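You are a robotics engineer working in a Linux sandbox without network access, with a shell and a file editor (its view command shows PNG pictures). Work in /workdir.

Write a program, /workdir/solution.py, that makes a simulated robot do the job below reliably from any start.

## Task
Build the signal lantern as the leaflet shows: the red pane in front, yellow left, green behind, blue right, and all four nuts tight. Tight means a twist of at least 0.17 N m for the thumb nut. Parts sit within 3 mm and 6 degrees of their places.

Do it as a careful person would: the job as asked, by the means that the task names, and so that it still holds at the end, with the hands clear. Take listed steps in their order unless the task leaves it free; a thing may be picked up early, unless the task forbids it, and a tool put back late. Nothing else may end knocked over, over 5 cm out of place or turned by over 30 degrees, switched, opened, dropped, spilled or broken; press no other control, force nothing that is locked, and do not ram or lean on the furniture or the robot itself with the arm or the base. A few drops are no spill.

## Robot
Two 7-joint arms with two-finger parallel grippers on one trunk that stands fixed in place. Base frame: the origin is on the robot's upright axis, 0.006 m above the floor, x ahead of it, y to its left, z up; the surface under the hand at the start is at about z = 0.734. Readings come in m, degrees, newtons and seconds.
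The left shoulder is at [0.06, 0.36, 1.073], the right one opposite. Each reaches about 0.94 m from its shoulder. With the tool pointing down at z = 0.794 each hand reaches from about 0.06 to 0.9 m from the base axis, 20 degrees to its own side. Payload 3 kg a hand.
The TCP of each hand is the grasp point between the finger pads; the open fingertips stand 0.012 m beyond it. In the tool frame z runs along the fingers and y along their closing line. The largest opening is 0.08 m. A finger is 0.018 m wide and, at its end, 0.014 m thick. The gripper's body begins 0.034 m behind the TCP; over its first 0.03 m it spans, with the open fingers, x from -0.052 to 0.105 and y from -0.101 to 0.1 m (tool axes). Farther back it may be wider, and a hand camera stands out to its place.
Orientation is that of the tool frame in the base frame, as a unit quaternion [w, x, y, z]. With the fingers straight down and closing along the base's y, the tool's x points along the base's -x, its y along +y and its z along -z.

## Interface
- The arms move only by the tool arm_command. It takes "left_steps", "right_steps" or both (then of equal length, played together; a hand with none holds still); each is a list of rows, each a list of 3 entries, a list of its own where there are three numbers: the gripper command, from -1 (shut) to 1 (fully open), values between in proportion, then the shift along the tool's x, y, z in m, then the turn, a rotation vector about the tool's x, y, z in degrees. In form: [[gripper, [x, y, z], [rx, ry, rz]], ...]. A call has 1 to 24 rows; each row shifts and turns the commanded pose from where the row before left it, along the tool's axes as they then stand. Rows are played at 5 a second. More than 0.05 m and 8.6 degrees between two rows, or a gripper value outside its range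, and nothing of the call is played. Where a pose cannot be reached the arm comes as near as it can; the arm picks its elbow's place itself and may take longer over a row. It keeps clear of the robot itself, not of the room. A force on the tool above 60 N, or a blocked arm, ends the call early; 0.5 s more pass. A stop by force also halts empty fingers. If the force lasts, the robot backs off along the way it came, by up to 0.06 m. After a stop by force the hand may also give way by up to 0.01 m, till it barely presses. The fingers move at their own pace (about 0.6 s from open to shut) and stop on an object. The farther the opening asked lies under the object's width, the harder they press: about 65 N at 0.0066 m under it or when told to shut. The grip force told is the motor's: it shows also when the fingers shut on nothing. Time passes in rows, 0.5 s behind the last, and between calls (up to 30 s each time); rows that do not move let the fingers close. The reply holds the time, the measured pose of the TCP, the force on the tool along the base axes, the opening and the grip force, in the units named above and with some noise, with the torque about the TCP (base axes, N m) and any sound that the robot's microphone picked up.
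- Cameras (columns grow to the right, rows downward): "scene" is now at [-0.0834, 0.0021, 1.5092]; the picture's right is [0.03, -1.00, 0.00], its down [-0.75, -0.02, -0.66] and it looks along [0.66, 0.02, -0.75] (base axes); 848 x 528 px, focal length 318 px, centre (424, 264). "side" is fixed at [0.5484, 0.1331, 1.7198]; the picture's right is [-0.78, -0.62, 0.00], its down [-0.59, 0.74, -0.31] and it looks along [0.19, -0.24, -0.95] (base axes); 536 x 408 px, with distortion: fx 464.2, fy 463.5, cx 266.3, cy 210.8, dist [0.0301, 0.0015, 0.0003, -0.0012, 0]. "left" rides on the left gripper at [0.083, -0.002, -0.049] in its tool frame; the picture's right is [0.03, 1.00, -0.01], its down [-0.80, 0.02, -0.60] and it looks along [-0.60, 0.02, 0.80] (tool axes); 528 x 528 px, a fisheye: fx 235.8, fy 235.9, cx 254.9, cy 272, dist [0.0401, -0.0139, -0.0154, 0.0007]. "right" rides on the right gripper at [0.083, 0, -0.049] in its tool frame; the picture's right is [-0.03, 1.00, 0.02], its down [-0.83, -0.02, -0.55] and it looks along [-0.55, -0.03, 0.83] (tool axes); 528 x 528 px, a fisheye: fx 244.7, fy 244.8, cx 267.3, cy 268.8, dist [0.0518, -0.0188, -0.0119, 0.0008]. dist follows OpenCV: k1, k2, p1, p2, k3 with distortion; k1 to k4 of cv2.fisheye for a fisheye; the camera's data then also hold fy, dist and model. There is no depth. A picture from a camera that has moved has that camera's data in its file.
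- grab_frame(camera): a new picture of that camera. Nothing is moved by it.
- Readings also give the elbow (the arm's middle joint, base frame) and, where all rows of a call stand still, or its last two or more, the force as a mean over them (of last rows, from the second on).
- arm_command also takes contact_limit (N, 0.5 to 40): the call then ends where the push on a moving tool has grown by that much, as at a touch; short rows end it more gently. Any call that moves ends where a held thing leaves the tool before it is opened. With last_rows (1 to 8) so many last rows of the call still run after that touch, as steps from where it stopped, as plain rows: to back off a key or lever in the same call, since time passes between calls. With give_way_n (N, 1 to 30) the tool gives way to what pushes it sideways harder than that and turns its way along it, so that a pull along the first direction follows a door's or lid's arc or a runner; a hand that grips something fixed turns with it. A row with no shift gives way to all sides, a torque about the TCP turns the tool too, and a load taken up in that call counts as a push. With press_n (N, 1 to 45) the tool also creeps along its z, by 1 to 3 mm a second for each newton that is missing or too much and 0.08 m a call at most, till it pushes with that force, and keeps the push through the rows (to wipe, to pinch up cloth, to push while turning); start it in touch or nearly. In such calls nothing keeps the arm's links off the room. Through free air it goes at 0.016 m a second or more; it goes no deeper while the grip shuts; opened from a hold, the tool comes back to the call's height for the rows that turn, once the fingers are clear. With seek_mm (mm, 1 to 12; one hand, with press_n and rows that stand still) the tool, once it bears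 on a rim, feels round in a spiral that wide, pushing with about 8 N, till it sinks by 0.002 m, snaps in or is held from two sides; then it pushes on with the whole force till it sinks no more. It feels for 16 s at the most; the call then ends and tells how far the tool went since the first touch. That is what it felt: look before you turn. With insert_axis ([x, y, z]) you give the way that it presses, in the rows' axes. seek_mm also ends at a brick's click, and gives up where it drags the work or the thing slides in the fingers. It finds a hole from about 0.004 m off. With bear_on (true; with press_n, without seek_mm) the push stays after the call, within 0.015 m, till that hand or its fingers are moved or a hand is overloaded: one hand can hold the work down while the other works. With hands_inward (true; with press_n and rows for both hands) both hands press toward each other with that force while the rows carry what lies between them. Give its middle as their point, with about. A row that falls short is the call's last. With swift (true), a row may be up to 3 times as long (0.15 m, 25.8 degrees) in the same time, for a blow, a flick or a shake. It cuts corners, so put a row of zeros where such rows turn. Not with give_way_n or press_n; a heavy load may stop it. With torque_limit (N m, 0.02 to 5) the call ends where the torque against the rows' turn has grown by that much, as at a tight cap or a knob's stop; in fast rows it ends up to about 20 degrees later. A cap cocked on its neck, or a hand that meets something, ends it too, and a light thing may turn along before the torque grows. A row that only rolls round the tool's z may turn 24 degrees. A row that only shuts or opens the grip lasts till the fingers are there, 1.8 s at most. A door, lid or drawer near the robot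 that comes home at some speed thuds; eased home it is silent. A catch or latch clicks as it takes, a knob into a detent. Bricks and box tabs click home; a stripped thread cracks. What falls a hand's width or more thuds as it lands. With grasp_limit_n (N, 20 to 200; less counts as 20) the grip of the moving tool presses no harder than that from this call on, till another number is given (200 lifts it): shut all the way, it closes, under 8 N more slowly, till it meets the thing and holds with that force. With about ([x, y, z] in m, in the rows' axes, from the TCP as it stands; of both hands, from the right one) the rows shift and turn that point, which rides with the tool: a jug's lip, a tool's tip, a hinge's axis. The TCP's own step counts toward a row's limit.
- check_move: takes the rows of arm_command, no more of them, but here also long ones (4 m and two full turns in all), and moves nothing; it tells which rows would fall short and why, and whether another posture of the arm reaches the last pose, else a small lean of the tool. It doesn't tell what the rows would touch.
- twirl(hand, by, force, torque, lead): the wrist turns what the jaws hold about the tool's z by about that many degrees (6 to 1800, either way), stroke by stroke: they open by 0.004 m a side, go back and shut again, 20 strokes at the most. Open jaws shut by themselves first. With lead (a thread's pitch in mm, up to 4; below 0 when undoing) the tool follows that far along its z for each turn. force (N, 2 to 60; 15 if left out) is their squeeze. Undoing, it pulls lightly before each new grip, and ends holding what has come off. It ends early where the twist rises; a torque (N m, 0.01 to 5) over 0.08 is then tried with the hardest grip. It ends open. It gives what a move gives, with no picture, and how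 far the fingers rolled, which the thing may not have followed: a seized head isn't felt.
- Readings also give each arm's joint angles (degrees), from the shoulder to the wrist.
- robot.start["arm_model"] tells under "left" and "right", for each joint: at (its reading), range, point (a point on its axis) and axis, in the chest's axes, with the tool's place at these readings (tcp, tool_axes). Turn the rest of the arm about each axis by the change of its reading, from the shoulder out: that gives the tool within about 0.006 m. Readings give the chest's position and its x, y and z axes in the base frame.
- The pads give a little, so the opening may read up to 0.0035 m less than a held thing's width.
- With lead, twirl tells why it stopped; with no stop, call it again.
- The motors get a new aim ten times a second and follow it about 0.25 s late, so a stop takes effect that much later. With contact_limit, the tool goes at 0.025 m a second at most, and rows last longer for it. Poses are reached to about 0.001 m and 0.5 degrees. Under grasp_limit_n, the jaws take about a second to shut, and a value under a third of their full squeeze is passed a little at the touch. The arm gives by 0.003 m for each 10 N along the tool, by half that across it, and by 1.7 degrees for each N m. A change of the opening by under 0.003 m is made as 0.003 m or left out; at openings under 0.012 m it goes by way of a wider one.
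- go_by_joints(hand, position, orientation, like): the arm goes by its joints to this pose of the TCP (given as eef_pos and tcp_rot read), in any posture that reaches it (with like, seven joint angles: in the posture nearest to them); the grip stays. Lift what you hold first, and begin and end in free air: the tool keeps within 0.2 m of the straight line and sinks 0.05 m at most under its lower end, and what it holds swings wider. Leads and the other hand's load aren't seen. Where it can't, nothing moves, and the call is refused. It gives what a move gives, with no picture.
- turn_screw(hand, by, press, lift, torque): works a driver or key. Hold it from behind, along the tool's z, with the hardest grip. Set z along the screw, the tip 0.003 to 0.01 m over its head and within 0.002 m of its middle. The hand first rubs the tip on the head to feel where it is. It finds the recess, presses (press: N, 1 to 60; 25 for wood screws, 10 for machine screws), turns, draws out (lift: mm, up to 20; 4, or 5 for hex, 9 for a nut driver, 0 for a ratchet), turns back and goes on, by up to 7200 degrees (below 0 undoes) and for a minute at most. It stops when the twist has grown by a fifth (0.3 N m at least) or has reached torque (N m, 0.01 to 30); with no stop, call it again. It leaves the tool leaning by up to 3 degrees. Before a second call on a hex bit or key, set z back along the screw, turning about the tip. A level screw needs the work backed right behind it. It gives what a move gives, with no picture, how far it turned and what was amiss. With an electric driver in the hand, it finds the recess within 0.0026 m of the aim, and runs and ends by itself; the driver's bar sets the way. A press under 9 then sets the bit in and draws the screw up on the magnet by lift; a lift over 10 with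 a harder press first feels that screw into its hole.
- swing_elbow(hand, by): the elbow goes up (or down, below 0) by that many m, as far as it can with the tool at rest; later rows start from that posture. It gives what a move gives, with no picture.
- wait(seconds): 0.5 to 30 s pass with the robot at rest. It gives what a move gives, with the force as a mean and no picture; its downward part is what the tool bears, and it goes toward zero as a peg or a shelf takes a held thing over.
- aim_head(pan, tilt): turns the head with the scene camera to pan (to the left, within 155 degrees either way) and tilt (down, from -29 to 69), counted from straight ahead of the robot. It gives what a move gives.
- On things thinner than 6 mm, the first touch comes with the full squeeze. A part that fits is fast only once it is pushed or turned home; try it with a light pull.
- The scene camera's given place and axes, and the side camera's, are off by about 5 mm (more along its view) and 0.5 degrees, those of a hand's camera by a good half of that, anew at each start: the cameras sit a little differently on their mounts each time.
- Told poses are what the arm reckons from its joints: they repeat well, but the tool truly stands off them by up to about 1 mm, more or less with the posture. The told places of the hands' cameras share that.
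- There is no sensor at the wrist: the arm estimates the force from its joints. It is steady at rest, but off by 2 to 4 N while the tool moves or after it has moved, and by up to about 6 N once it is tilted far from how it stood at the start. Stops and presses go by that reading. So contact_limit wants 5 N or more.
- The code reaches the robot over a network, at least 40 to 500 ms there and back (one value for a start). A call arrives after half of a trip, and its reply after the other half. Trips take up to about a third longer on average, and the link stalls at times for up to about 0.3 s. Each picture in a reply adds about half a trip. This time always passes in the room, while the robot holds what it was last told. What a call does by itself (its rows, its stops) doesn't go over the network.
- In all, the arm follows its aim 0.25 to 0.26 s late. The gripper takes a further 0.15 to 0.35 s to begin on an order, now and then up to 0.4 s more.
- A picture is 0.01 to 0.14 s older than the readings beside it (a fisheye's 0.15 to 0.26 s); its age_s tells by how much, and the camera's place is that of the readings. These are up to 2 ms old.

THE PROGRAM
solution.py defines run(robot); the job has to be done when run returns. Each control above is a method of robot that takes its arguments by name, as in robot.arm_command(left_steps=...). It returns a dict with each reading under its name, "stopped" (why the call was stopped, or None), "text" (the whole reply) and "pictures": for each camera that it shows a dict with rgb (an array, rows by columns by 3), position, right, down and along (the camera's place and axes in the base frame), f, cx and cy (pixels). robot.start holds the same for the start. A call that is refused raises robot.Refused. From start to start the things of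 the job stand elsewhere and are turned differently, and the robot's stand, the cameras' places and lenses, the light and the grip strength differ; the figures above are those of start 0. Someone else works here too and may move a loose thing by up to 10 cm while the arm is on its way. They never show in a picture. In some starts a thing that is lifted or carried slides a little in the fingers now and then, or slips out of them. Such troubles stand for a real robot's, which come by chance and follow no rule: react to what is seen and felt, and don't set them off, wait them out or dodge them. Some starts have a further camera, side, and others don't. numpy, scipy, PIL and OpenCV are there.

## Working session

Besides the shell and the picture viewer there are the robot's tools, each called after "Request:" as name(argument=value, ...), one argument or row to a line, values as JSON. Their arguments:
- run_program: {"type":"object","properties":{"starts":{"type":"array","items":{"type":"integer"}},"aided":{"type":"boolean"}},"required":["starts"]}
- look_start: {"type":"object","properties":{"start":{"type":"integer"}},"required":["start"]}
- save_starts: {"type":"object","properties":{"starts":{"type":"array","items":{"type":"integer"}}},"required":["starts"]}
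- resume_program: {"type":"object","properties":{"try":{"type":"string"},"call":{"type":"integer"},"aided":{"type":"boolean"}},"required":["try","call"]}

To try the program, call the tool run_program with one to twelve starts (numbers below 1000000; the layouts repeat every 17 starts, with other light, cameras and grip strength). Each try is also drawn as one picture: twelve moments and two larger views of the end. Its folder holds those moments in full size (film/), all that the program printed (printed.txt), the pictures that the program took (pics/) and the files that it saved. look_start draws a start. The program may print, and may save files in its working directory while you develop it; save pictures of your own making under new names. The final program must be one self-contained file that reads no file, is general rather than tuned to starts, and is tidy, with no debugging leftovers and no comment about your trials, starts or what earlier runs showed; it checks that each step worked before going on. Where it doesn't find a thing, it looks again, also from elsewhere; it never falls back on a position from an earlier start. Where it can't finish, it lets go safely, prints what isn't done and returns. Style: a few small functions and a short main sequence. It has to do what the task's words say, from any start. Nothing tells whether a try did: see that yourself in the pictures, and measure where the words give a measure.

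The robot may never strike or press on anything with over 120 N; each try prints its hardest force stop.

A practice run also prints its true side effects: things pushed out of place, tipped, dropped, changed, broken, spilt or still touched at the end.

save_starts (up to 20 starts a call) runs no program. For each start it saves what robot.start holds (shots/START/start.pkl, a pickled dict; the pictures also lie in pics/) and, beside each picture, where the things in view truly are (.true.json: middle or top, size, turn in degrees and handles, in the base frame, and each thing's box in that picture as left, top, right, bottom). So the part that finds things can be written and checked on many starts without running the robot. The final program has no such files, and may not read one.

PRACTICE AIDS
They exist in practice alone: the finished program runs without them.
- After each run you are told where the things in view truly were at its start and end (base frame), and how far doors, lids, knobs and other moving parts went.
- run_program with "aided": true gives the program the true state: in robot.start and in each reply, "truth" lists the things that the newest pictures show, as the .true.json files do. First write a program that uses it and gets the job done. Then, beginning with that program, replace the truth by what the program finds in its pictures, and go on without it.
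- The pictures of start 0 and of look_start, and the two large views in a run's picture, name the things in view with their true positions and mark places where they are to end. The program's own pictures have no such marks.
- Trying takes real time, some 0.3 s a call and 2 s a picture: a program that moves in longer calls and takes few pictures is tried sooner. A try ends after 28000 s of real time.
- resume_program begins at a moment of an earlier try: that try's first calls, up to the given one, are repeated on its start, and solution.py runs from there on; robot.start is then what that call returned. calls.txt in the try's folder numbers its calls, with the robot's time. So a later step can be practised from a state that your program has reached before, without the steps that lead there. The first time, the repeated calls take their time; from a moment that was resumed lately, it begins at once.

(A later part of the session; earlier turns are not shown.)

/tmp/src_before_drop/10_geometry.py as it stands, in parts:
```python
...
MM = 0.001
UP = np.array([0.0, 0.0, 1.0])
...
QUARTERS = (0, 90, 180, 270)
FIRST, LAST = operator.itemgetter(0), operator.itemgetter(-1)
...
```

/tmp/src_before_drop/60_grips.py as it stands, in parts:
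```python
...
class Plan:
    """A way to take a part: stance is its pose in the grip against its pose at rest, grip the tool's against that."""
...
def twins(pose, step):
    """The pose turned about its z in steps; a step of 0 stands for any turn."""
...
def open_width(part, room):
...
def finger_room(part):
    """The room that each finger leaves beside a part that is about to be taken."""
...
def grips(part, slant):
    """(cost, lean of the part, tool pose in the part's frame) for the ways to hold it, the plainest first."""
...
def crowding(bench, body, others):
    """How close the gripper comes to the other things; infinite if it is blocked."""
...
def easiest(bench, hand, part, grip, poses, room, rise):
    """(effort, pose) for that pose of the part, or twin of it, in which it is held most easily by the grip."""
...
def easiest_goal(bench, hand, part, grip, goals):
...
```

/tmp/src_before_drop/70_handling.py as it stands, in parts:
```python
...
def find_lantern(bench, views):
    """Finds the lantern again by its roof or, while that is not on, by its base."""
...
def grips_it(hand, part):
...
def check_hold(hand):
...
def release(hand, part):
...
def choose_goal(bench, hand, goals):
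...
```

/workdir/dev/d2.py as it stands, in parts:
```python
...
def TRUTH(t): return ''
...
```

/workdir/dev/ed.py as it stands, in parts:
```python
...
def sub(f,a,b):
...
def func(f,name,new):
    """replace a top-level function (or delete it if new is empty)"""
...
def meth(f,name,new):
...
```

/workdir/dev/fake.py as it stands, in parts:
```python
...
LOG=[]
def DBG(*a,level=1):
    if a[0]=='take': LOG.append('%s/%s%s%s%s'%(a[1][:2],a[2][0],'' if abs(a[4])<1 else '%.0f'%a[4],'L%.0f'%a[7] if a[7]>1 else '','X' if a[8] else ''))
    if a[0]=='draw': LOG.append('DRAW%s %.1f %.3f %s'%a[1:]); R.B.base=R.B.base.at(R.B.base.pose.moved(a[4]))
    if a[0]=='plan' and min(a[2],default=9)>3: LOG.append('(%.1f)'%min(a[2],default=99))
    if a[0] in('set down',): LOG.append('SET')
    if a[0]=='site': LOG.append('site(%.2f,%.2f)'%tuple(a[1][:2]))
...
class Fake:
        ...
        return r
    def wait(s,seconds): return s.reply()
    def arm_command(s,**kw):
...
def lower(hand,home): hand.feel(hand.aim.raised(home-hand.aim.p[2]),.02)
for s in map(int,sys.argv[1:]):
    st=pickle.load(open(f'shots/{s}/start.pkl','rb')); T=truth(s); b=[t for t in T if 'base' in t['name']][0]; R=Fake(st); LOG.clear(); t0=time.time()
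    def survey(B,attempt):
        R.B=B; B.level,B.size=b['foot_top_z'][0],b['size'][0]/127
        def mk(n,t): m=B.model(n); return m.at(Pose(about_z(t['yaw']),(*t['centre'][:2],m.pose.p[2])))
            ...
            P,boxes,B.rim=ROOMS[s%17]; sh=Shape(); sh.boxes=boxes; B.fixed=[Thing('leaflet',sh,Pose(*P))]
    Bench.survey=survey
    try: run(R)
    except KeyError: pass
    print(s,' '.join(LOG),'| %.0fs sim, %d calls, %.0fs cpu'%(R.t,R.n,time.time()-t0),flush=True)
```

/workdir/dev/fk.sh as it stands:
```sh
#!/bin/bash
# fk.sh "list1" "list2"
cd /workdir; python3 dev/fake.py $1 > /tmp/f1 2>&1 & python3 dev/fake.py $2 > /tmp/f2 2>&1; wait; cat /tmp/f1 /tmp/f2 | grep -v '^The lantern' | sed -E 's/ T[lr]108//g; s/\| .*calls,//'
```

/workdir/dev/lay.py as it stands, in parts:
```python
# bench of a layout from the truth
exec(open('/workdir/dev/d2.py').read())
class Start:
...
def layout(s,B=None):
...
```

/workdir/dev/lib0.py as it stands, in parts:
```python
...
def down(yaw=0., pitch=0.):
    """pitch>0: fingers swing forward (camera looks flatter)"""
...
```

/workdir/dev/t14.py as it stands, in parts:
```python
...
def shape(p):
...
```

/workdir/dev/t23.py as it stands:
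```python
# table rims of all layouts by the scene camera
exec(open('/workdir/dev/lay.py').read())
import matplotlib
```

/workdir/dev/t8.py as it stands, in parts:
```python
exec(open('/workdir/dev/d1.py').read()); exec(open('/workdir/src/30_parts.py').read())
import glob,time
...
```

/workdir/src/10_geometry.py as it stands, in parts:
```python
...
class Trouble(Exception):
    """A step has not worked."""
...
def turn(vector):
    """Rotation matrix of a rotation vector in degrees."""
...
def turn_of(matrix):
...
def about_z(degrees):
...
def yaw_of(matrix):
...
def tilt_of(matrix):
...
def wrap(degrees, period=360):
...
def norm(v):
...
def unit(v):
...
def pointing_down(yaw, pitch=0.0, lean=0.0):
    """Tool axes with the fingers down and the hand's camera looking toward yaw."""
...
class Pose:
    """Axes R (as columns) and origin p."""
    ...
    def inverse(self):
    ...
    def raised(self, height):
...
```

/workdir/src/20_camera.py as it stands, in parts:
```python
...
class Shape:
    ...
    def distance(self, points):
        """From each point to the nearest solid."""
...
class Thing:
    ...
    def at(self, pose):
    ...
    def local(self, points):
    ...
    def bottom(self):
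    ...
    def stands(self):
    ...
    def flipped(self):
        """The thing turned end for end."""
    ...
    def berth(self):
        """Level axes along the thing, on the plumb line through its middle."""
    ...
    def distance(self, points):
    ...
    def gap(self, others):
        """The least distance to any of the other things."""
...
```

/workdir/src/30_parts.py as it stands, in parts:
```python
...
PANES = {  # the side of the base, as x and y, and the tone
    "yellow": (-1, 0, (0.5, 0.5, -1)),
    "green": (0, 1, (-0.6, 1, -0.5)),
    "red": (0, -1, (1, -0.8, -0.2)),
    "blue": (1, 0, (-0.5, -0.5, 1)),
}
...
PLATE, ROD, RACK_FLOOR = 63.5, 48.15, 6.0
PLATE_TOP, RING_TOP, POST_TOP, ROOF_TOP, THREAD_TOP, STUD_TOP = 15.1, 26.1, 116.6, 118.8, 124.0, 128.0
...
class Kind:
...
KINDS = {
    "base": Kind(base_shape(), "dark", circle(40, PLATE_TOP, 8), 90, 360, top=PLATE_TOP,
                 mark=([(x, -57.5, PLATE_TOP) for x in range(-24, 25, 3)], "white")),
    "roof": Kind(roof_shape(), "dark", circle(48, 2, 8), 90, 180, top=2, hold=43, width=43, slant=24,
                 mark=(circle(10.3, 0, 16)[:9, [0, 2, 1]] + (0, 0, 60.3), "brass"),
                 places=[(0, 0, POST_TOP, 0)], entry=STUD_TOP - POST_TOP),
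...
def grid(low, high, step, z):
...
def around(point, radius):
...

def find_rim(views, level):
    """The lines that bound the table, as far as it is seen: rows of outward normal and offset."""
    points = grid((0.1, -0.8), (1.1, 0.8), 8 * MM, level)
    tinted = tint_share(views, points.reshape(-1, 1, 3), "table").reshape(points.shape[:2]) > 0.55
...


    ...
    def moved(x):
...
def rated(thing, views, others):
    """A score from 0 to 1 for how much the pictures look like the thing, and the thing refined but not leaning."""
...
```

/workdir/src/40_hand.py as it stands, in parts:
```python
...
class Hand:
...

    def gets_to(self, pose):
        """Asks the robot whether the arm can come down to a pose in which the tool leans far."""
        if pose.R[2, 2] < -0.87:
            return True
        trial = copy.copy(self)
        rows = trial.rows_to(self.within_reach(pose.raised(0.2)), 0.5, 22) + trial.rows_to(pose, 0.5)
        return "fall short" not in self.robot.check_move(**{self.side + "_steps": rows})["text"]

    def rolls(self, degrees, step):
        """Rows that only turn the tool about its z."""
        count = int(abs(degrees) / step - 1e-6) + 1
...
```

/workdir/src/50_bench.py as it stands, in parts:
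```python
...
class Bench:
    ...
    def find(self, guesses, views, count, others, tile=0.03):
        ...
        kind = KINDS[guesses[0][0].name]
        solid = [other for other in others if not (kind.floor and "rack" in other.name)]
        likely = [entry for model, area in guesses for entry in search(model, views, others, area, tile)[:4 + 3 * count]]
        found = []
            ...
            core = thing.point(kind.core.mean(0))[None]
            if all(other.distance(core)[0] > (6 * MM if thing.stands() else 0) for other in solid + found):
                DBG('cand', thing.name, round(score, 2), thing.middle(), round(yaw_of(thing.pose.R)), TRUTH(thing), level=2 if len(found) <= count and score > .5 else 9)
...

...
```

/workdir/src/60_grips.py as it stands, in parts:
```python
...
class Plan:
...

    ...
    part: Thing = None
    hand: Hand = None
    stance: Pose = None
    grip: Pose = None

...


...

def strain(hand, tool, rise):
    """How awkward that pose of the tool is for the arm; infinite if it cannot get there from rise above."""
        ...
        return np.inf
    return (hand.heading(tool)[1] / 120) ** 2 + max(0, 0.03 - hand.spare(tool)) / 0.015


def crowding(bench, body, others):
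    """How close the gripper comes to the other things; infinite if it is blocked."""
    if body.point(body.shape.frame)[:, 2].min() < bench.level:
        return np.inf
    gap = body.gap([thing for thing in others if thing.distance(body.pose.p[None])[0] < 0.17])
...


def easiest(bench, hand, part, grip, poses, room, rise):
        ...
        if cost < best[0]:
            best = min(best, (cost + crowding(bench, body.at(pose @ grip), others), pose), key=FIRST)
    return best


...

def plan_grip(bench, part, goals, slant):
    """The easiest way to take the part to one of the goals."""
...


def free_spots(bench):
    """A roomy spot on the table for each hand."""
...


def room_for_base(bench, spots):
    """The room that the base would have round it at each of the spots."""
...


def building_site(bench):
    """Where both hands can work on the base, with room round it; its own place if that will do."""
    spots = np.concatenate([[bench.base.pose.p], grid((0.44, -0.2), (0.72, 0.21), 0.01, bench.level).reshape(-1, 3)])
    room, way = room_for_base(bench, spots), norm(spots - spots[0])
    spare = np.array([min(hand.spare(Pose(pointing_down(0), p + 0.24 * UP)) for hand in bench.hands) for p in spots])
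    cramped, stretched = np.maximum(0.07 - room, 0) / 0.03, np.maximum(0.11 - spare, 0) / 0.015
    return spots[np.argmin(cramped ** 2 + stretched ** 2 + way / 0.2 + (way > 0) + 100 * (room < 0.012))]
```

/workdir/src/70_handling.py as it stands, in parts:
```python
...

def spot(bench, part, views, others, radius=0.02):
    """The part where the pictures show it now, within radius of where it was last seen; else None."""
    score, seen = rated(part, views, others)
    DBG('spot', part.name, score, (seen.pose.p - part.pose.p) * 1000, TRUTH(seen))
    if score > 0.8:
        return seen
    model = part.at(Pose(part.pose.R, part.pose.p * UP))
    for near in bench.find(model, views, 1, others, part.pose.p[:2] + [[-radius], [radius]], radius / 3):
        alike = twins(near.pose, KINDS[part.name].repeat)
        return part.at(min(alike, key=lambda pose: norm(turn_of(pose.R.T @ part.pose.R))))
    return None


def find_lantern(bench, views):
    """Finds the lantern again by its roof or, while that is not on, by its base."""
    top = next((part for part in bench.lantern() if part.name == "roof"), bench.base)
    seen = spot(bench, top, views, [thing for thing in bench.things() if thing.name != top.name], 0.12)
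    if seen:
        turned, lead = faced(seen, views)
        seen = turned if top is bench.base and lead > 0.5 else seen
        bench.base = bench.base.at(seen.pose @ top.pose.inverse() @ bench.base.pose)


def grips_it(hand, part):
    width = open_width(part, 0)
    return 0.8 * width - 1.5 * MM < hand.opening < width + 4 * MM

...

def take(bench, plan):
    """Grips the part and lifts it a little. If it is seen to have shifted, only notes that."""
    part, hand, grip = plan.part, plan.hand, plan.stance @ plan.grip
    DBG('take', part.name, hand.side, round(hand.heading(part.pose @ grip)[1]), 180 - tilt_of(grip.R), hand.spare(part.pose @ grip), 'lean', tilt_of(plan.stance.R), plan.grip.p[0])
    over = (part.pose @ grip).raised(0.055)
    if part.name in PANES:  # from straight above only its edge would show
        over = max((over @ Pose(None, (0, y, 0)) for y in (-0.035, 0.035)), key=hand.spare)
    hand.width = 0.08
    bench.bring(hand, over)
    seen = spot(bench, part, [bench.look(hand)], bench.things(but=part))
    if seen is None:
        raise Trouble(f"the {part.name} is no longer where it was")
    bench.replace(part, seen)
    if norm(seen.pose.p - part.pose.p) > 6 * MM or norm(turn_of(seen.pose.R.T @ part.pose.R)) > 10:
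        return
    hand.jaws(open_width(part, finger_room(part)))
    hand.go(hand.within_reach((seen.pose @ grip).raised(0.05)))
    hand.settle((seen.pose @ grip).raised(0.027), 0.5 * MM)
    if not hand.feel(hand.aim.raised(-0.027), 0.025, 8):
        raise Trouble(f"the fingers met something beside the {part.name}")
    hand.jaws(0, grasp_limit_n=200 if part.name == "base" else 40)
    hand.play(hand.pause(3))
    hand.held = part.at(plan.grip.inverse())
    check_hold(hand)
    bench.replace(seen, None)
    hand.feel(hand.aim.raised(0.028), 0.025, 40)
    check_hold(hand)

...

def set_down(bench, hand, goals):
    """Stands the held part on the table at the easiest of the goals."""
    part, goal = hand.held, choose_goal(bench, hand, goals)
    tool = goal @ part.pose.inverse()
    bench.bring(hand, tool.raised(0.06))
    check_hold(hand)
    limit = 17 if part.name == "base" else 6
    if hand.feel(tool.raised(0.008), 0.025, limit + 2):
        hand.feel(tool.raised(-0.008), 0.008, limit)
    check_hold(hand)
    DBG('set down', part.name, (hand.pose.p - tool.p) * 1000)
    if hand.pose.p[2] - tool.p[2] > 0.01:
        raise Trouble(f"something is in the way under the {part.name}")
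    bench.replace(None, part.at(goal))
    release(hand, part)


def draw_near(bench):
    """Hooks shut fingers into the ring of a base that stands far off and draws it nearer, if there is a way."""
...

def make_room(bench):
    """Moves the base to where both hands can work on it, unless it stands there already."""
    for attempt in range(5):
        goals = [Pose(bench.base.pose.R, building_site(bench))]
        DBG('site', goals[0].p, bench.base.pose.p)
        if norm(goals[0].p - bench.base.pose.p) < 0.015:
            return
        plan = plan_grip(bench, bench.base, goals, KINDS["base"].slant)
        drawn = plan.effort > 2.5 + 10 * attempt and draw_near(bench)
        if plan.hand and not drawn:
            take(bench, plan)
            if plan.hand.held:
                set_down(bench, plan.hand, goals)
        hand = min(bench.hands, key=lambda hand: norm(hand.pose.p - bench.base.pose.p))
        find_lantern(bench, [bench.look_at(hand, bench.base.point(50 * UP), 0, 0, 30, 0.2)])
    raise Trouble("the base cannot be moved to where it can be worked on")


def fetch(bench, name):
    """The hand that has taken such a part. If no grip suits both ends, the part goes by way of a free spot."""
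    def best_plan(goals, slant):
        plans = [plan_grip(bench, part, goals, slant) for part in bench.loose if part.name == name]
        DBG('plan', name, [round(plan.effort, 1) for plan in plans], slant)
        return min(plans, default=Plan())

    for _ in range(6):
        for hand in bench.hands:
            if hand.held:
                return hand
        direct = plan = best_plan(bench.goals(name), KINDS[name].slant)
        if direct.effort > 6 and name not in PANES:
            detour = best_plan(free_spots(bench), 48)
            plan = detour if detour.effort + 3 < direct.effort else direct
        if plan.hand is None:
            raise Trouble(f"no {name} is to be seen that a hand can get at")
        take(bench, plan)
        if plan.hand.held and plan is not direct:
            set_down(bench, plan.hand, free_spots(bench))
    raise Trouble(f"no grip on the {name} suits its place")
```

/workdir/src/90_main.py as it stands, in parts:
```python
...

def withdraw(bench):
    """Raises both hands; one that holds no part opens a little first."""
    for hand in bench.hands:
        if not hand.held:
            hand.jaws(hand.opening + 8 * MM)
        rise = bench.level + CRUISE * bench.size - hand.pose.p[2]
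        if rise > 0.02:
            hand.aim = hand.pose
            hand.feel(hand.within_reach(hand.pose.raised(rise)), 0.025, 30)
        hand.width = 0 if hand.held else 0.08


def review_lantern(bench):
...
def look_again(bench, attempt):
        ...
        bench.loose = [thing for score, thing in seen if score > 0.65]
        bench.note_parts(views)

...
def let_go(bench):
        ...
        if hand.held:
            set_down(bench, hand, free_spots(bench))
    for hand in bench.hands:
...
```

```bash
cd /workdir && cat > /tmp/e2.py <<'E'
exec(open('/workdir/dev/ed.py').read())
f='src/50_bench.py'
sub(f,'''        solid = [other for other in others if not (kind.floor and "rack" in other.name)]
''','')
sub(f,'for other in solid + found','for other in others + found')
meth('src/40_hand.py','gets_to','''
    def gets_to(self, pose):
        """Asks the robot whether the arm can come down to a pose in which the tool leans far."""
        if pose.R[2, 2] < -0.87:
            return True
        trial, behind = copy.copy(self), pose @ Pose(None, -0.06 * UP)
        rows = [row for stop in (self.within_reach(behind.raised(0.15)), behind, pose)
                for row in trial.rows_to(stop, 0.5, 22)]
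        return "fall short" not in self.robot.check_move(**{self.side + "_steps": rows})["text"]
''')
f='src/60_grips.py'
sub(f,'''def strain(''','''def turning_grips(part):
    """The same for a fallen part: from all round, and with as much lean as it rocks back from when set down."""
    kind, middle = KINDS[part.name], part.local(part.middle())[2]
    options = []
    for lean, pitch in itertools.product(sorted({0, -kind.rock, kind.rock}, key=abs), range(-176, 177, 8)):
        pivot = Pose(None, (middle + (kind.hold - 7 - middle) * round(np.cos(np.radians(pitch)))) * part.size * UP)
        options.append((abs(lean) / 9, pivot @ Pose(turn((0, lean, 0))) @ pivot.inverse(),
                        pivot @ Pose(pointing_down(0, pitch)) @ Pose(None, -9 * MM * UP)))
    return options


def strain(''')
sub(f,'''    return (hand.heading(tool)[1] / 120) ** 2 + max(0, 0.03 - hand.spare(tool)) / 0.015
''','''    slope = tool.R[2, 0] ** 2 + 4 * abs(tool.R[2, 1])
    return slope + (hand.heading(tool)[1] / 120) ** 2 + max(0, 0.03 - hand.spare(tool)) / 0.015
''')
sub(f,'''    if body.point(body.shape.frame)[:, 2].min() < bench.level:
''','''    points = body.point(body.shape.frame)
    if np.any(bench.inside(points[points[:, 2] < bench.level + 0.7 * MM]) > -0.01):
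''')
sub(f,'''            best = min(best, (cost + crowding(bench, body.at(pose @ grip), others), pose), key=FIRST)
''','''            cost += crowding(bench, body.at(pose @ grip), others)
        if cost < best[0] and hand.gets_to(pose @ grip):
            best = (cost, pose)
''')
func(f,'plan_grip','''
def plan_grip(bench, part, goals, options):
    """The easiest way to take the part to one of the goals by one of the grips."""
    ends = [part.pose] if part.stands() or 180 in KINDS[part.name].falls else [part.pose, part.flipped().pose]
    best = Plan()
    for (cost, lean, grip), hand in itertools.product(options, bench.hands):
        if cost < best.effort - 0.3:
            taking, twin = easiest(bench, hand, part, lean @ grip, ends, finger_room(part), 0.03)
            if cost + taking < best.effort - 0.3:
                effort = cost + taking + easiest_goal(bench, hand, part, grip, goals)[0]
                best = min(best, Plan(effort, part, goals, hand, part.pose.inverse() @ twin @ lean, grip))
    DBG('plan', part.name, round(best.effort, 1), round(tilt_of(part.pose.R)), '->', round(tilt_of(goals[0].R)), round(goals[0].p[2] - bench.level, 3))
    return best
''')
sub(f,'''    hand: Hand = None
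''','''    goals: list = ()
    hand: Hand = None
''')
func(f,'free_spots','''
def free_spots(bench, part, tilt=0, reserved=()):
    """For each hand a pose of the part, turned about its x, on a roomy spot of the table."""
    spots = grid((0.42, -0.46), (0.7, 0.47), 0.02, bench.level + 5 * MM).reshape(-1, 3)
    gaps = [bench.inside(spots), *(thing.distance(spots) for thing in [*bench.things(but=part), *reserved])]
    room, rest = np.min(gaps, axis=0).clip(max=0.14), bench.model(part.name, tilt, bench.level).pose
    best = {hand: spots[np.argmax(room - 0.1 * norm(spots[:, :2] - (0.55, 0.2 * hand.sign)))] for hand in bench.hands}
    return [Pose(about_z(90 - 135 * hand.sign), spot * FLAT) @ rest for hand, spot in best.items()]
''')
func(f,'room_for_base','''
def plan_move(bench, part):
    """The next move of a loose part: into the lantern if a grip suits that, or else to a free spot."""
    kind = KINDS[part.name]
    if part.stands() or part.name in PANES:
        plan = plan_grip(bench, part, bench.goals(part.name), grips(part, kind.slant))
        tilt, options = 0, grips(part, 48)
    else:
        tilt, options = 90, turning_grips(part)
        plan = plan_grip(bench, part, free_spots(bench, part), options)
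    if plan.effort < 6 or part.name in PANES:
        return plan
    goals = free_spots(bench, part, tilt)
    if any(norm((goal.p - part.pose.p) * FLAT) < 0.03 for goal in goals) and plan.hand:
        return plan
    detour = plan_grip(bench, part, goals, options)
    return min(plan, dataclasses.replace(detour, effort=detour.effort + 3))
''')
func(f,'building_site','''
def building_site(bench):
    """Where to slide the base so that both hands can work on it, and the light parts that lie in the way."""
    base, others = bench.base, bench.things(but=bench.base)
    spots = np.concatenate([[base.pose.p], grid((0.46, -0.2), (0.72, 0.21), 0.01, bench.level).reshape(-1, 3)])
    plate = base.point(grid((-PLATE, -PLATE), (PLATE + 1, PLATE + 1), PLATE / 3, 2).reshape(-1, 3))
    track = np.linspace(0, spots - spots[0], 9)[1:, :, None] + plate
    gaps = np.array([thing.distance(track.reshape(-1, 3)).reshape(track.shape[:3]).min(-1) for thing in others])
    way = norm(spots - spots[0])
    blocking = (gaps.min(1) < 0.01) & (way > 0)
    tolls = [6 if thing.name in ("roof", "candle", "nut") else 1000 for thing in others]
    room = np.where(blocking, 1, gaps[:, -1]).min(0)
    spare = np.array([min(hand.spare(Pose(pointing_down(0), p + 0.24 * UP)) for hand in bench.hands) for p in spots])
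    cramped, stretched = np.maximum(0.07 - room, 0) / 0.03, np.maximum(0.11 - spare, 0) / 0.015
    best = np.argmin(cramped ** 2 + stretched ** 2 + way / 0.2 + (way > 0) + tolls @ blocking)
    return spots[best], list(itertools.compress(others, blocking[:, best]))


def route(start, goal, toll, stride=0.02):
    """Poses by which a flat, oblong thing slides from start to near the goal; toll prices each pose."""
    steps = np.vstack([np.eye(3, dtype=int), -np.eye(3, dtype=int)])
    queue, trails = [(0, 0, (0, 0, 0))], {(0, 0, 0): [start]}
    while queue and len(trails) < 6000:
        _, spent, last = heapq.heappop(queue)
        for node in set(map(tuple, steps + last)) - trails.keys():
            pose = start.moved(stride * FLAT * node, 15 * UP * node)
            trails[node] = trails[last] + [pose]
            left = np.abs([*(goal.p - pose.p)[:2] / stride, wrap(yaw_of(goal.R.T @ pose.R), 180) / 15])
            if left.max() <= 1:
                return trails[node]
            cost = spent + 1 + toll(pose)
            if cost < np.inf:
                heapq.heappush(queue, (cost + 2 * left.sum() + norm(left), cost, node))
    return []
''')

f='src/70_handling.py'
func(f,'spot','''
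def spot(bench, part, views, others, radius=0.02):
    """The part as the pictures show it now, within radius of where it was last seen; else None."""
    kind = KINDS[part.name]
    ends = [part, part.flipped()] if 180 in kind.falls else [part]
    scores = [rated(end, views, others) for end in ends]
    score, seen = max(scores, key=FIRST)
    DBG('spot', part.name, [s for s, _ in scores], (seen.middle() - part.middle()) * 1000, TRUTH(seen))
    if score > 0.8:
        return seen
    guesses = [(bench.model(part.name, tilt, part.bottom()), around(part.middle(), radius)) for tilt in {0, *kind.falls}]
    for near in bench.find(guesses, views, 1, others, radius / 3):
        return part.at(min(twins(near.pose, kind.repeat), key=lambda pose: norm(turn_of(pose.R.T @ part.pose.R))))
    return None


def confirm(bench, hand, part, tool, radius=0.02):
    """Looks at a loose part from that pose of the tool; notes and gives it as it lies now."""
    hand.width = 0.08
    bench.bring(hand, tool)
    seen = spot(bench, part, [bench.look(hand)], bench.things(but=part), radius)
    if seen is None:
        raise Trouble(f"the {part.name} is no longer where it was")
    bench.replace(part, seen)
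    return seen
''')
func(f,'take','''
def take(bench, plan):
    """Grips the part and lifts it a little. If it is seen to have shifted, only notes that."""
    part, hand, grip = plan.part, plan.hand, plan.stance @ plan.grip
    DBG('take', part.name, hand.side, round(hand.heading(part.pose @ grip)[1]), 180 - tilt_of((part.pose @ grip).R), hand.spare(part.pose @ grip), 'lean', tilt_of(plan.stance.R), plan.grip.p[0])
    back = UP if part.stands() else -(part.pose @ grip).R[:, 2]
    over = (part.pose @ grip).moved(0.055 * back)
    if part.name in PANES:  # from straight behind only its edge would show
        over = max((over @ Pose(None, (0, y, 0)) for y in (-0.035, 0.035)), key=lambda p: hand.spare(p) + 9 * p.p[2])
    seen = confirm(bench, hand, part, over)
    if norm(seen.pose.p - part.pose.p) > 6 * MM or norm(turn_of(seen.pose.R.T @ part.pose.R)) > 10:
        return False
    hand.jaws(open_width(part, finger_room(part)))
    hand.go(hand.within_reach((seen.pose @ grip).moved(0.05 * back)))
    hand.settle((seen.pose @ grip).moved(0.027 * back), 0.5 * MM)
    if not hand.feel(hand.aim.moved(-0.027 * back), 0.025, 8):
        raise Trouble(f"the fingers met something beside the {part.name}")
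    hand.jaws(0, grasp_limit_n=40)
    hand.play(hand.pause(3))
    hand.held = part.at(plan.grip.inverse())
    check_hold(hand)
    bench.replace(seen)
    hand.feel(hand.aim.raised(0.028), 0.025, 40)
    check_hold(hand)
    return True
''')
func(f,'set_down','''
def set_down(bench, hand, goals):
    """Puts the held part on the table at the easiest of the goals."""
    part, goal = hand.held, choose_goal(bench, hand, goals)
    tool = goal @ part.pose.inverse()
    bench.bring(hand, tool.raised(0.06))
    check_hold(hand)
    if hand.feel(tool.raised(0.01), 0.025, 8):
        hand.feel(tool.raised(-0.008), 0.008, 6)
    check_hold(hand)
    DBG('set down', part.name, (hand.pose.p - tool.p) * 1000, 180 - tilt_of(tool.R))
    if hand.pose.p[2] - tool.p[2] > 0.014:
        raise Trouble(f"something is in the way under the {part.name}")
    bench.replace(None, part.at(goal))
    release(hand, part)
''')
func(f,'draw_near','''
def draw_base(bench, site):
    """Hooks shut fingers into the base's ring and draws it toward the site, as far as the gripper has room."""
    base, others = bench.base, bench.things(but=bench.base)
    shifts, options = np.linspace(0, site - base.pose.p, 7), []
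    for hand, yaw, pitch, lean in itertools.product(bench.hands, QUARTERS, (0, -6, 6), (0, -15, 15)):
        hook = base.pose @ Pose(pointing_down(yaw, pitch, lean), (PLATE_TOP * base.size + 17 * MM) * UP)
        cost = strain(hand, hook, 0.03) + crowding(bench, hand.body(hook, 0), [base])
        if cost < np.inf:
            costs = np.maximum.accumulate([crowding(bench, hand.body(hook.moved(s), 0), others) for s in shifts])
            options += [(cost + costs[k] - 2 * k, hand, hook, shifts[k]) for k in range(1, len(shifts))]
    cost, hand, hook, shift = min(options, key=FIRST, default=(np.inf,) * 4)
    if cost == np.inf:
        raise Trouble("no hand can get at the base")
    DBG('draw', hand.side, cost, hand.spare(hook), shift)
    hand.width = 0
    bench.bring(hand, hook.raised(0.1))
    if hand.feel(hook, 0.025, 8):
        hand.feel(hook.moved(shift + 7 * MM * unit(shift)), 0.02, 35)
        hand.feel(hand.aim.moved(-7 * MM * unit(shift)), 0.02, 35)
    hand.feel(hand.within_reach(hand.aim.raised(0.06)), 0.025, 15)
    hand.width = 0.08
''')
func(f,'make_room','''
def make_room(bench):
    """Slides the base to where both hands can work on it, unless it stands there already."""
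    for _ in range(8):
        base, (site, in_the_way) = bench.base, building_site(bench)
        DBG('site', site, base.pose.p, [part.name for part in in_the_way])
        if norm(site - base.pose.p) < 0.015:
            return
        if in_the_way:
            part, track = in_the_way[0], [base.at(Pose(base.pose.R, p)) for p in np.linspace(base.pose.p, site, 4)]
            carry_out(bench, plan_grip(bench, part, free_spots(bench, part, 0, track), grips(part, 48)), part.name)
        else:
            draw_base(bench, site)
            hand = min(bench.hands, key=lambda hand: norm(hand.pose.p - site))
            bench.base = base.at(base.pose.moved((hand.pose.p - base.pose.p) * FLAT))
            find_lantern(bench, [bench.look_at(hand, bench.base.point(50 * UP), 0, 0, 30, 0.2)])
    raise Trouble("the base cannot be moved to where it can be worked on")


def see_side(bench, hand):
    """Measures the table's rim on that hand's side. Gives a pose on it, near the robot, with its y outward."""
    points = grid((0.42, -0.9), (0.53, 0.9), 0.01, bench.level).reshape(-1, 3)
    points = points[bench.inside(points - (0.07, 0, 0)) > 0]
    point = points[np.argmax(points @ (-0.4, hand.sign, 0))]
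    lines = find_rim([bench.look_at(hand, point, 0, -20, 10, 0.14)], bench.level, 2 * MM)
    line = max(lines, key=lambda line: line[:2] @ (point[:2] + (0, hand.sign * 0.05)) + line[2])
    bench.rim = np.vstack([bench.rim[bench.rim[:, :2] @ line[:2] < 0.6], line])
    outward = np.append(line[:2], 0)
    DBG('side', point, line, -(line[:2] @ point[:2] + line[2]))
    return Pose(np.column_stack([np.cross(outward, UP), outward, UP]), point - outward * (outward @ point + line[2]))


def slide_to_rim(bench, pane):
    """Slides a flat pane under two fingertips until its end juts out over the side of the table."""
    others = bench.things(but=pane)

    def toll(hand, tool):
        return strain(hand, tool, 0.03) + 2 * crowding(bench, hand.body(tool, 0.045), others)

    touches = [Pose(pointing_down(yaw), 0.014 * UP) for yaw in range(0, 360, 15)]
    hand, touch = min(itertools.product(bench.hands, touches), key=lambda pair: toll(pair[0], pane.berth() @ pair[1]))
    rim = see_side(bench, hand)
    pane = confirm(bench, hand, pane, (pane.berth() @ touch).raised(0.09))
    rest = pane.berth().inverse() @ pane.pose

    def way_toll(pose):
        if bench.inside(pose.p) < 0.04:
            return np.inf
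        return toll(hand, pose @ touch) + max(0, 0.015 - pane.at(pose @ rest).gap(others)) / MM

    way = route(pane.berth(), rim @ Pose(None, (0, -0.07, 0)), way_toll)
    DBG('route', np.array([(*pose.p[:2] * 1000, yaw_of(pose.R)) for pose in way]).round().tolist().__repr__())
    if not way:
        raise Trouble(f"there is no way to slide the {pane.name} pane")
    end = rim.raised(way[-1].p[2] - rim.p[2]) @ Pose(None, (0, -0.012, 0))
    end = min(twins(end, 180), key=lambda pose: abs(yaw_of(pose.R.T @ way[-1].R)))
    hand.width = 0.045
    hand.go((way[0] @ touch).raised(0.04))
    hand.feel((way[0] @ touch).raised(-4 * MM), 0.012, 6)
    hand.play(hand.pause(3) + [row for pose in way[2::2] + [end] for row in hand.rows_to(pose @ touch, 0.05, 4)], press_n=10)
    hand.aim = hand.pose
    slid = pane.at(hand.pose @ touch.inverse() @ rest)
    slid = pane.at(Pose(about_z(yaw_of(slid.pose.R)), slid.middle() * FLAT + way[0].p * UP) @ rest)
    bench.replace(pane, slid)
    hand.go(hand.pose.raised(0.03), speed=0.05)
    confirm(bench, hand, slid, hand.pose.raised(0.06), 0.05)
''')
func(f,'fetch','''
def carry_out(bench, plan, name):
    """Takes the part and, unless it is bound for the lantern, sets it down again."""
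    if plan.hand is None:
        raise Trouble(f"no {name} is to be seen that a hand can get at")
    if take(bench, plan) and plan.part.at(plan.goals[0]).bottom() < bench.level + 5 * MM:
        set_down(bench, plan.hand, plan.goals)


def fetch(bench, name):
    """The hand that has taken such a part, in a grip that suits its place."""
    for _ in range(9):
        for hand in bench.hands:
            if hand.held and hand.held.name == name and hand.held.pose.R[2, 2] < -0.7:
                return hand
            if hand.held:
                put_aside(bench, hand)
        parts = [part for part in bench.loose if part.name == name]
        plan = min((plan_move(bench, part) for part in parts), default=Plan())
        if plan.hand is None and name in PANES and parts and not parts[0].stands():
            slide_to_rim(bench, parts[0])
        else:
            carry_out(bench, plan, name)
    raise Trouble(f"no grip on the {name} suits its place")


def put_aside(bench, hand):
    set_down(bench, hand, [goal for tilt in {0, *KINDS[hand.held.name].falls} for goal in free_spots(bench, hand.held, tilt)])
''')
f='src/90_main.py'
func(f,'withdraw','''
def withdraw(bench):
    """Raises both hands; one that holds no part opens a little first."""
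    for hand in bench.hands:
        hand.jaws(0 if hand.held else hand.opening + 8 * MM)
        rise = bench.level + CRUISE * bench.size - hand.pose.p[2]
        if rise > 0.02:
            hand.aim = hand.pose
            hand.feel(hand.within_reach(hand.pose.raised(rise)), 0.025, 30)
        if not (hand.held and grips_it(hand, hand.held)):
            hand.held, hand.width = None, 0.08
''')
sub(f,'bench.note_parts(views)','bench.note_parts(views, bench.floors())')
sub(f,'set_down(bench, hand, free_spots(bench))','put_aside(bench, hand)')
sub('src/30_parts.py','def find_rim(views, level):','def find_rim(views, level, step=8 * MM):')
sub('src/30_parts.py','grid((0.1, -0.8), (1.1, 0.8), 8 * MM, level)','grid((0.1, -0.9), (1.1, 0.9), step, level)')
E
python3 /tmp/e2.py && python3 - <<'E'
exec(open('/workdir/dev/ed.py').read())
f='dev/fake.py'
s=open('/workdir/'+f).read()
s=s.replace("exec(open('/workdir/dev/d2.py').read())","exec(open('/workdir/dev/lay.py').read())")
a=s.index("        R.B=B; B.level"); b=s.index("    Bench.survey=survey")
s=s[:a]+"        R.B=layout(s,B)\n"+s[b:]
s=s.replace("; R.B.base=R.B.base.at(R.B.base.pose.moved(a[4]))","")
s=s.replace("    if a[0]=='plan' and min(a[2],default=9)>3: LOG.append('(%.1f)'%min(a[2],default=99))\n","")
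s=s.replace("    def wait(s,seconds)","    def check_move(s,**kw): assert len(list(kw.values())[0])<=24; s.checks=getattr(s,'checks',0)+1; return {'text':'ok'}\n    def wait(s,seconds)")
s=s.replace("for s in map(int,sys.argv[1:]):","_take=take\ndef take(b,plan):\n    if plan.effort>4: LOG.append('(%.1f)'%plan.effort)\n    return _take(b,plan)\nfor s in map(int,sys.argv[1:]):")
s=s.replace("%.0fs cpu'%(R.t,R.n,time.time()-t0)","%.0fs cpu %d checks'%(R.t,R.n,time.time()-t0,getattr(R,'checks',0))")
open('/workdir/'+f,'w').write(s)
E
dev/fk.sh "0 1 2 3 4 5 6 7 8" "9 10 11 12 13 14 15 16"
```

```text
0 site(0.63,-0.04) no hand can get at the base  2s cpu 0 checks
1 site(0.60,-0.06) no hand can get at the base  2s cpu 0 checks
2 site(0.51,0.04) ca/l po/l po/l po/l po/l16 ye/r gr/r re/r (5.0) bl/r16L3 ro/r nu/r nu/l nu/l nu/l  20s cpu 4 checks
3 site(0.64,-0.01) no hand can get at the base  2s cpu 0 checks
4 site(0.62,-0.03) no hand can get at the base  2s cpu 0 checks
5 site(0.46,-0.20) no hand can get at the base  2s cpu 0 checks
6 site(0.63,-0.02) ro/l SET site(0.63,-0.02) no hand can get at the base  4s cpu 0 checks
7 site(0.48,0.03) ca/l po/l po/l po/l po/l ye/r (5.0) gr/r6L6 re/r bl/r ro/r nu/l nu/l nu/l nu/l8  16s cpu 0 checks
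8 site(0.64,-0.01) no hand can get at the base  2s cpu 0 checks
9 site(0.54,0.04) ca/l po/l po/l po/l po/l ye/r gr/r re/r bl/r ro/r nu/l nu/l nu/l nu/l  13s cpu 0 checks
10 site(0.58,0.02) ca/l po/l po/l po/l po/l ye/r (5.8) gr/r10L6 (5.0) re/r3L3 bl/r ro/r nu/l nu/l nu/l Tr102 nu/l  12s cpu 0 checks
11 site(0.63,0.01) no hand can get at the base  2s cpu 0 checks
12 site(0.65,-0.02) no hand can get at the base  2s cpu 0 checks
13 site(0.61,-0.06) no hand can get at the base  2s cpu 0 checks
14 site(0.63,0.02) ro/l SET site(0.63,0.02) no hand can get at the base  4s cpu 0 checks
15 site(0.55,0.00) (6.2) ca/l24 SET ca/l po/l po/l po/l po/l ye/r gr/r re/r bl/r ro/l nu/l nu/l nu/l nu/l  20s cpu 0 checks
16 site(0.64,-0.04) no hand can get at the base  1s cpu 0 checks
```

```bash
cd /workdir && python3 - <<'E'
exec(open('/workdir/dev/ed.py').read())
sub('src/70_handling.py','cost = strain(hand, hook, 0.03) + crowding(bench, hand.body(hook, 0), [base])','cost = strain(hand, hook, 0.03)')
sub('src/60_grips.py','plan.effort < 6 or','plan.effort < 7 or')
E
dev/fk.sh "0 1 3 4 5 6 8" "11 12 13 14 15 16"
```

```text
0 site(0.63,-0.04) DRAWright -12.0 0.068 [-0.08 -0.    0.  ] site(0.63,-0.04) ca/l po/l po/l po/l po/l ye/r gr/r re/r bl/r ro/l nu/r nu/l nu/l nu/l  30s cpu 0 checks
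1 site(0.60,-0.06) DRAWright -12.0 0.130 [-0.05 -0.02  0.  ] site(0.60,-0.06) ca/l po/r po/l po/l po/l ye/r gr/r re/r bl/r ro/r nu/r nu/r nu/l nu/l Tl102  28s cpu 0 checks
3 site(0.64,-0.01) DRAWleft -12.0 0.069 [-0.04  0.02  0.  ] site(0.64,-0.01) ca/l po/l po/l po/l po/l ye/r gr/r re/r bl/r ro/r nu/l nu/l nu/l Tr102 nu/l8  22s cpu 0 checks
4 site(0.62,-0.03) DRAWleft -12.0 0.050 [-0.1  -0.03  0.  ] site(0.62,-0.03) ca/l po/l po/l po/l po/l ye/r gr/r re/r bl/r ro/l nu/r nu/r nu/l nu/l  19s cpu 0 checks
5 site(0.46,-0.20) DRAWright -12.0 0.297 [-0.06 -0.03  0.  ] site(0.46,-0.20) ca/l po/r po/l po/l po/l ye/r gr/r re/r bl/r ro/r nu/r nu/l nu/r nu/l  21s cpu 0 checks
6 site(0.63,-0.02) ro/l SET site(0.63,-0.02) DRAWright -10.9 0.034 [-0.16 -0.02  0.  ] site(0.63,-0.02) ca/l po/l po/l po/l po/l8 ye/r (7.5) gr/r9L3 re/r bl/r ro/l nu/l nu/l nu/r nu/l  17s cpu 0 checks
8 site(0.64,-0.01) DRAWleft -12.0 0.081 [-0.04  0.    0.  ] site(0.64,-0.01) ca/l po/l po/l po/l po/l ye/r gr/r re/r bl/r ro/l nu/l nu/l nu/l nu/l  16s cpu 0 checks
11 site(0.63,0.01) DRAWleft -12.0 0.039 [-0.12 -0.02  0.  ] site(0.63,0.01) ca/l po/l po/l po/l po/l ye/r gr/r re/r bl/r ro/l nu/l nu/l nu/l nu/l8  22s cpu 0 checks
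12 site(0.65,-0.02) DRAWleft -12.0 0.030 [-0.05  0.07  0.  ] site(0.65,-0.02) (7.8) ca/r32 SET ca/r po/l po/l8 (4.6) po/l24 (5.3) po/l24 ye/r gr/r re/r bl/r ro/r nu/l nu/l nu/l8 no nut is to be seen that a hand can get at  29s cpu 61 checks
13 site(0.61,-0.06) DRAWright -11.9 0.047 [-0.16  0.06  0.  ] site(0.61,-0.06) (6.0) ca/l16 po/l po/l po/l po/l ye/r gr/r re/r bl/r ro/r nu/r nu/l nu/l8 NEAR:roof 6/1000 (5.8) nu/l8 NEAR:post 4/1000 NEAR:roof 0/1000 NEAR:roof 4/1000 NEAR:post 4/41 NEAR:roof 0/66 NEAR:nut 5/60  25s cpu 0 checks
14 site(0.63,0.02) ro/l SET site(0.63,0.02) DRAWleft -12.0 0.031 [-0.13 -0.    0.  ] site(0.63,0.02) ca/l po/l po/l po/l po/l ye/r gr/r3L3 (5.9) re/r3L3 bl/r ro/l nu/r nu/l nu/l nu/l  19s cpu 0 checks
15 site(0.55,0.00) (6.4) ca/l16 po/l po/l po/l po/l ye/r gr/r re/r bl/r ro/l nu/l nu/l nu/l nu/l  21s cpu 0 checks
16 site(0.64,-0.04) DRAWright -12.0 0.091 [-0.07  0.04  0.  ] site(0.64,-0.04) ca/l po/l po/l po/l po/l ye/r gr/r re/r bl/r ro/r nu/r nu/l nu/l8 nu/l8  23s cpu 0 checks
```

```bash
cd /workdir && python3 - <<'E'
exec(open('/workdir/dev/ed.py').read())
sub('src/60_grips.py','cost += crowding(bench, body.at(pose @ grip), others)','cost += max(crowding(bench, body.at((pose @ grip).raised(height)), others) for height in (0, 0.045))')
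sub('src/60_grips.py','''    blocking = (gaps.min(1) < 0.01) & (way > 0)
    tolls = [6 if thing.name in ("roof", "candle", "nut") else 1000 for thing in others]
''','''    light = np.array([thing.name in ("roof", "candle", "nut") for thing in others])
    blocking = ((gaps.min(1) < 0.01) | light[:, None] & (gaps[:, -1] < 0.028)) & (way > 0)
''')
sub('src/60_grips.py','tolls @ blocking','np.where(light, 5, 1000) @ blocking')
E
dev/fk.sh "0 1 3 4 5 6 8" "11 12 13 14 15 16"
```

```text
0 site(0.63,-0.04) DRAWright -12.0 0.068 [-0.08 -0.    0.  ] site(0.63,-0.04) ca/l po/l po/l po/l po/l ye/r gr/r re/r bl/r ro/l nu/r nu/l nu/l nu/l  40s cpu 0 checks
1 site(0.60,-0.06) DRAWright -12.0 0.130 [-0.05 -0.02  0.  ] site(0.60,-0.06) ca/l po/r po/l po/l po/l ye/r gr/r re/r bl/r ro/r nu/r nu/r nu/l nu/l Tl102  37s cpu 0 checks
3 site(0.64,-0.01) DRAWleft -12.0 0.069 [-0.04  0.02  0.  ] site(0.64,-0.01) ca/l po/l po/l po/l po/l ye/r gr/r re/r bl/r ro/r nu/l nu/l nu/l Tr102 nu/l8  27s cpu 0 checks
4 site(0.62,-0.03) DRAWleft -12.0 0.050 [-0.1  -0.03  0.  ] site(0.62,-0.03) ca/l po/l po/l po/l po/l ye/r gr/r re/r bl/r ro/l nu/r nu/r nu/l nu/l  23s cpu 0 checks
5 site(0.46,-0.20) DRAWright -12.0 0.297 [-0.06 -0.03  0.  ] site(0.46,-0.20) ca/l po/r po/l po/l po/l ye/r gr/r re/r bl/r ro/r nu/r nu/l nu/r nu/l  30s cpu 0 checks
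6 site(0.63,-0.02) ro/l SET site(0.63,-0.02) DRAWright -10.9 0.034 [-0.16 -0.02  0.  ] site(0.63,-0.02) ca/l po/l po/l po/l po/l8 ye/r (7.5) gr/r9L3 re/r bl/r ro/l nu/l nu/l nu/r nu/l  21s cpu 0 checks
8 site(0.64,-0.01) DRAWleft -12.0 0.081 [-0.04  0.    0.  ] site(0.64,-0.01) ca/l po/l po/l po/l po/l ye/r gr/r re/r bl/r ro/l nu/l nu/l nu/l nu/l  22s cpu 0 checks
11 site(0.63,0.01) DRAWleft -12.0 0.039 [-0.12 -0.02  0.  ] site(0.63,0.01) ca/l po/l po/l po/l po/l ye/r gr/r re/r bl/r ro/l nu/l nu/l nu/l nu/l8  26s cpu 0 checks
12 site(0.60,-0.07) ro/l SET site(0.60,-0.07) DRAWleft -12.0 0.030 [-0.1   0.02  0.  ] site(0.60,-0.07) (7.8) ca/r32 SET ca/r po/l po/l8 (4.6) po/l24 (5.2) po/l24 ye/r gr/r re/r bl/r ro/l nu/l nu/l nu/l nu/r  36s cpu 61 checks
13 site(0.54,-0.13) ro/l SET site(0.54,-0.13) DRAWright -11.9 0.047 [-0.23 -0.01  0.  ] site(0.54,-0.13) (6.0) ca/l16 po/l po/l po/l po/l ye/r gr/r re/r bl/r ro/l nu/l nu/l nu/l nu/l  22s cpu 0 checks
14 site(0.63,0.02) ro/l SET site(0.63,0.02) DRAWleft -12.0 0.031 [-0.13 -0.    0.  ] site(0.63,0.02) ca/l po/l po/l po/l po/l ye/r gr/r3L3 (5.9) re/r3L3 bl/r ro/l nu/r nu/l nu/l nu/l  21s cpu 0 checks
15 site(0.55,0.00) (6.4) ca/l16 po/l po/l po/l po/l ye/r gr/r re/r bl/r ro/l nu/l nu/l nu/l nu/l  30s cpu 0 checks
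16 site(0.59,-0.08) ro/l SET site(0.59,-0.08) DRAWright -12.0 0.091 [-0.12 -0.    0.  ] site(0.59,-0.08) ca/l po/l po/l po/l po/l ye/r gr/r re/r bl/r ro/l nu/r nu/l nu/l nu/r  33s cpu 0 checks
```

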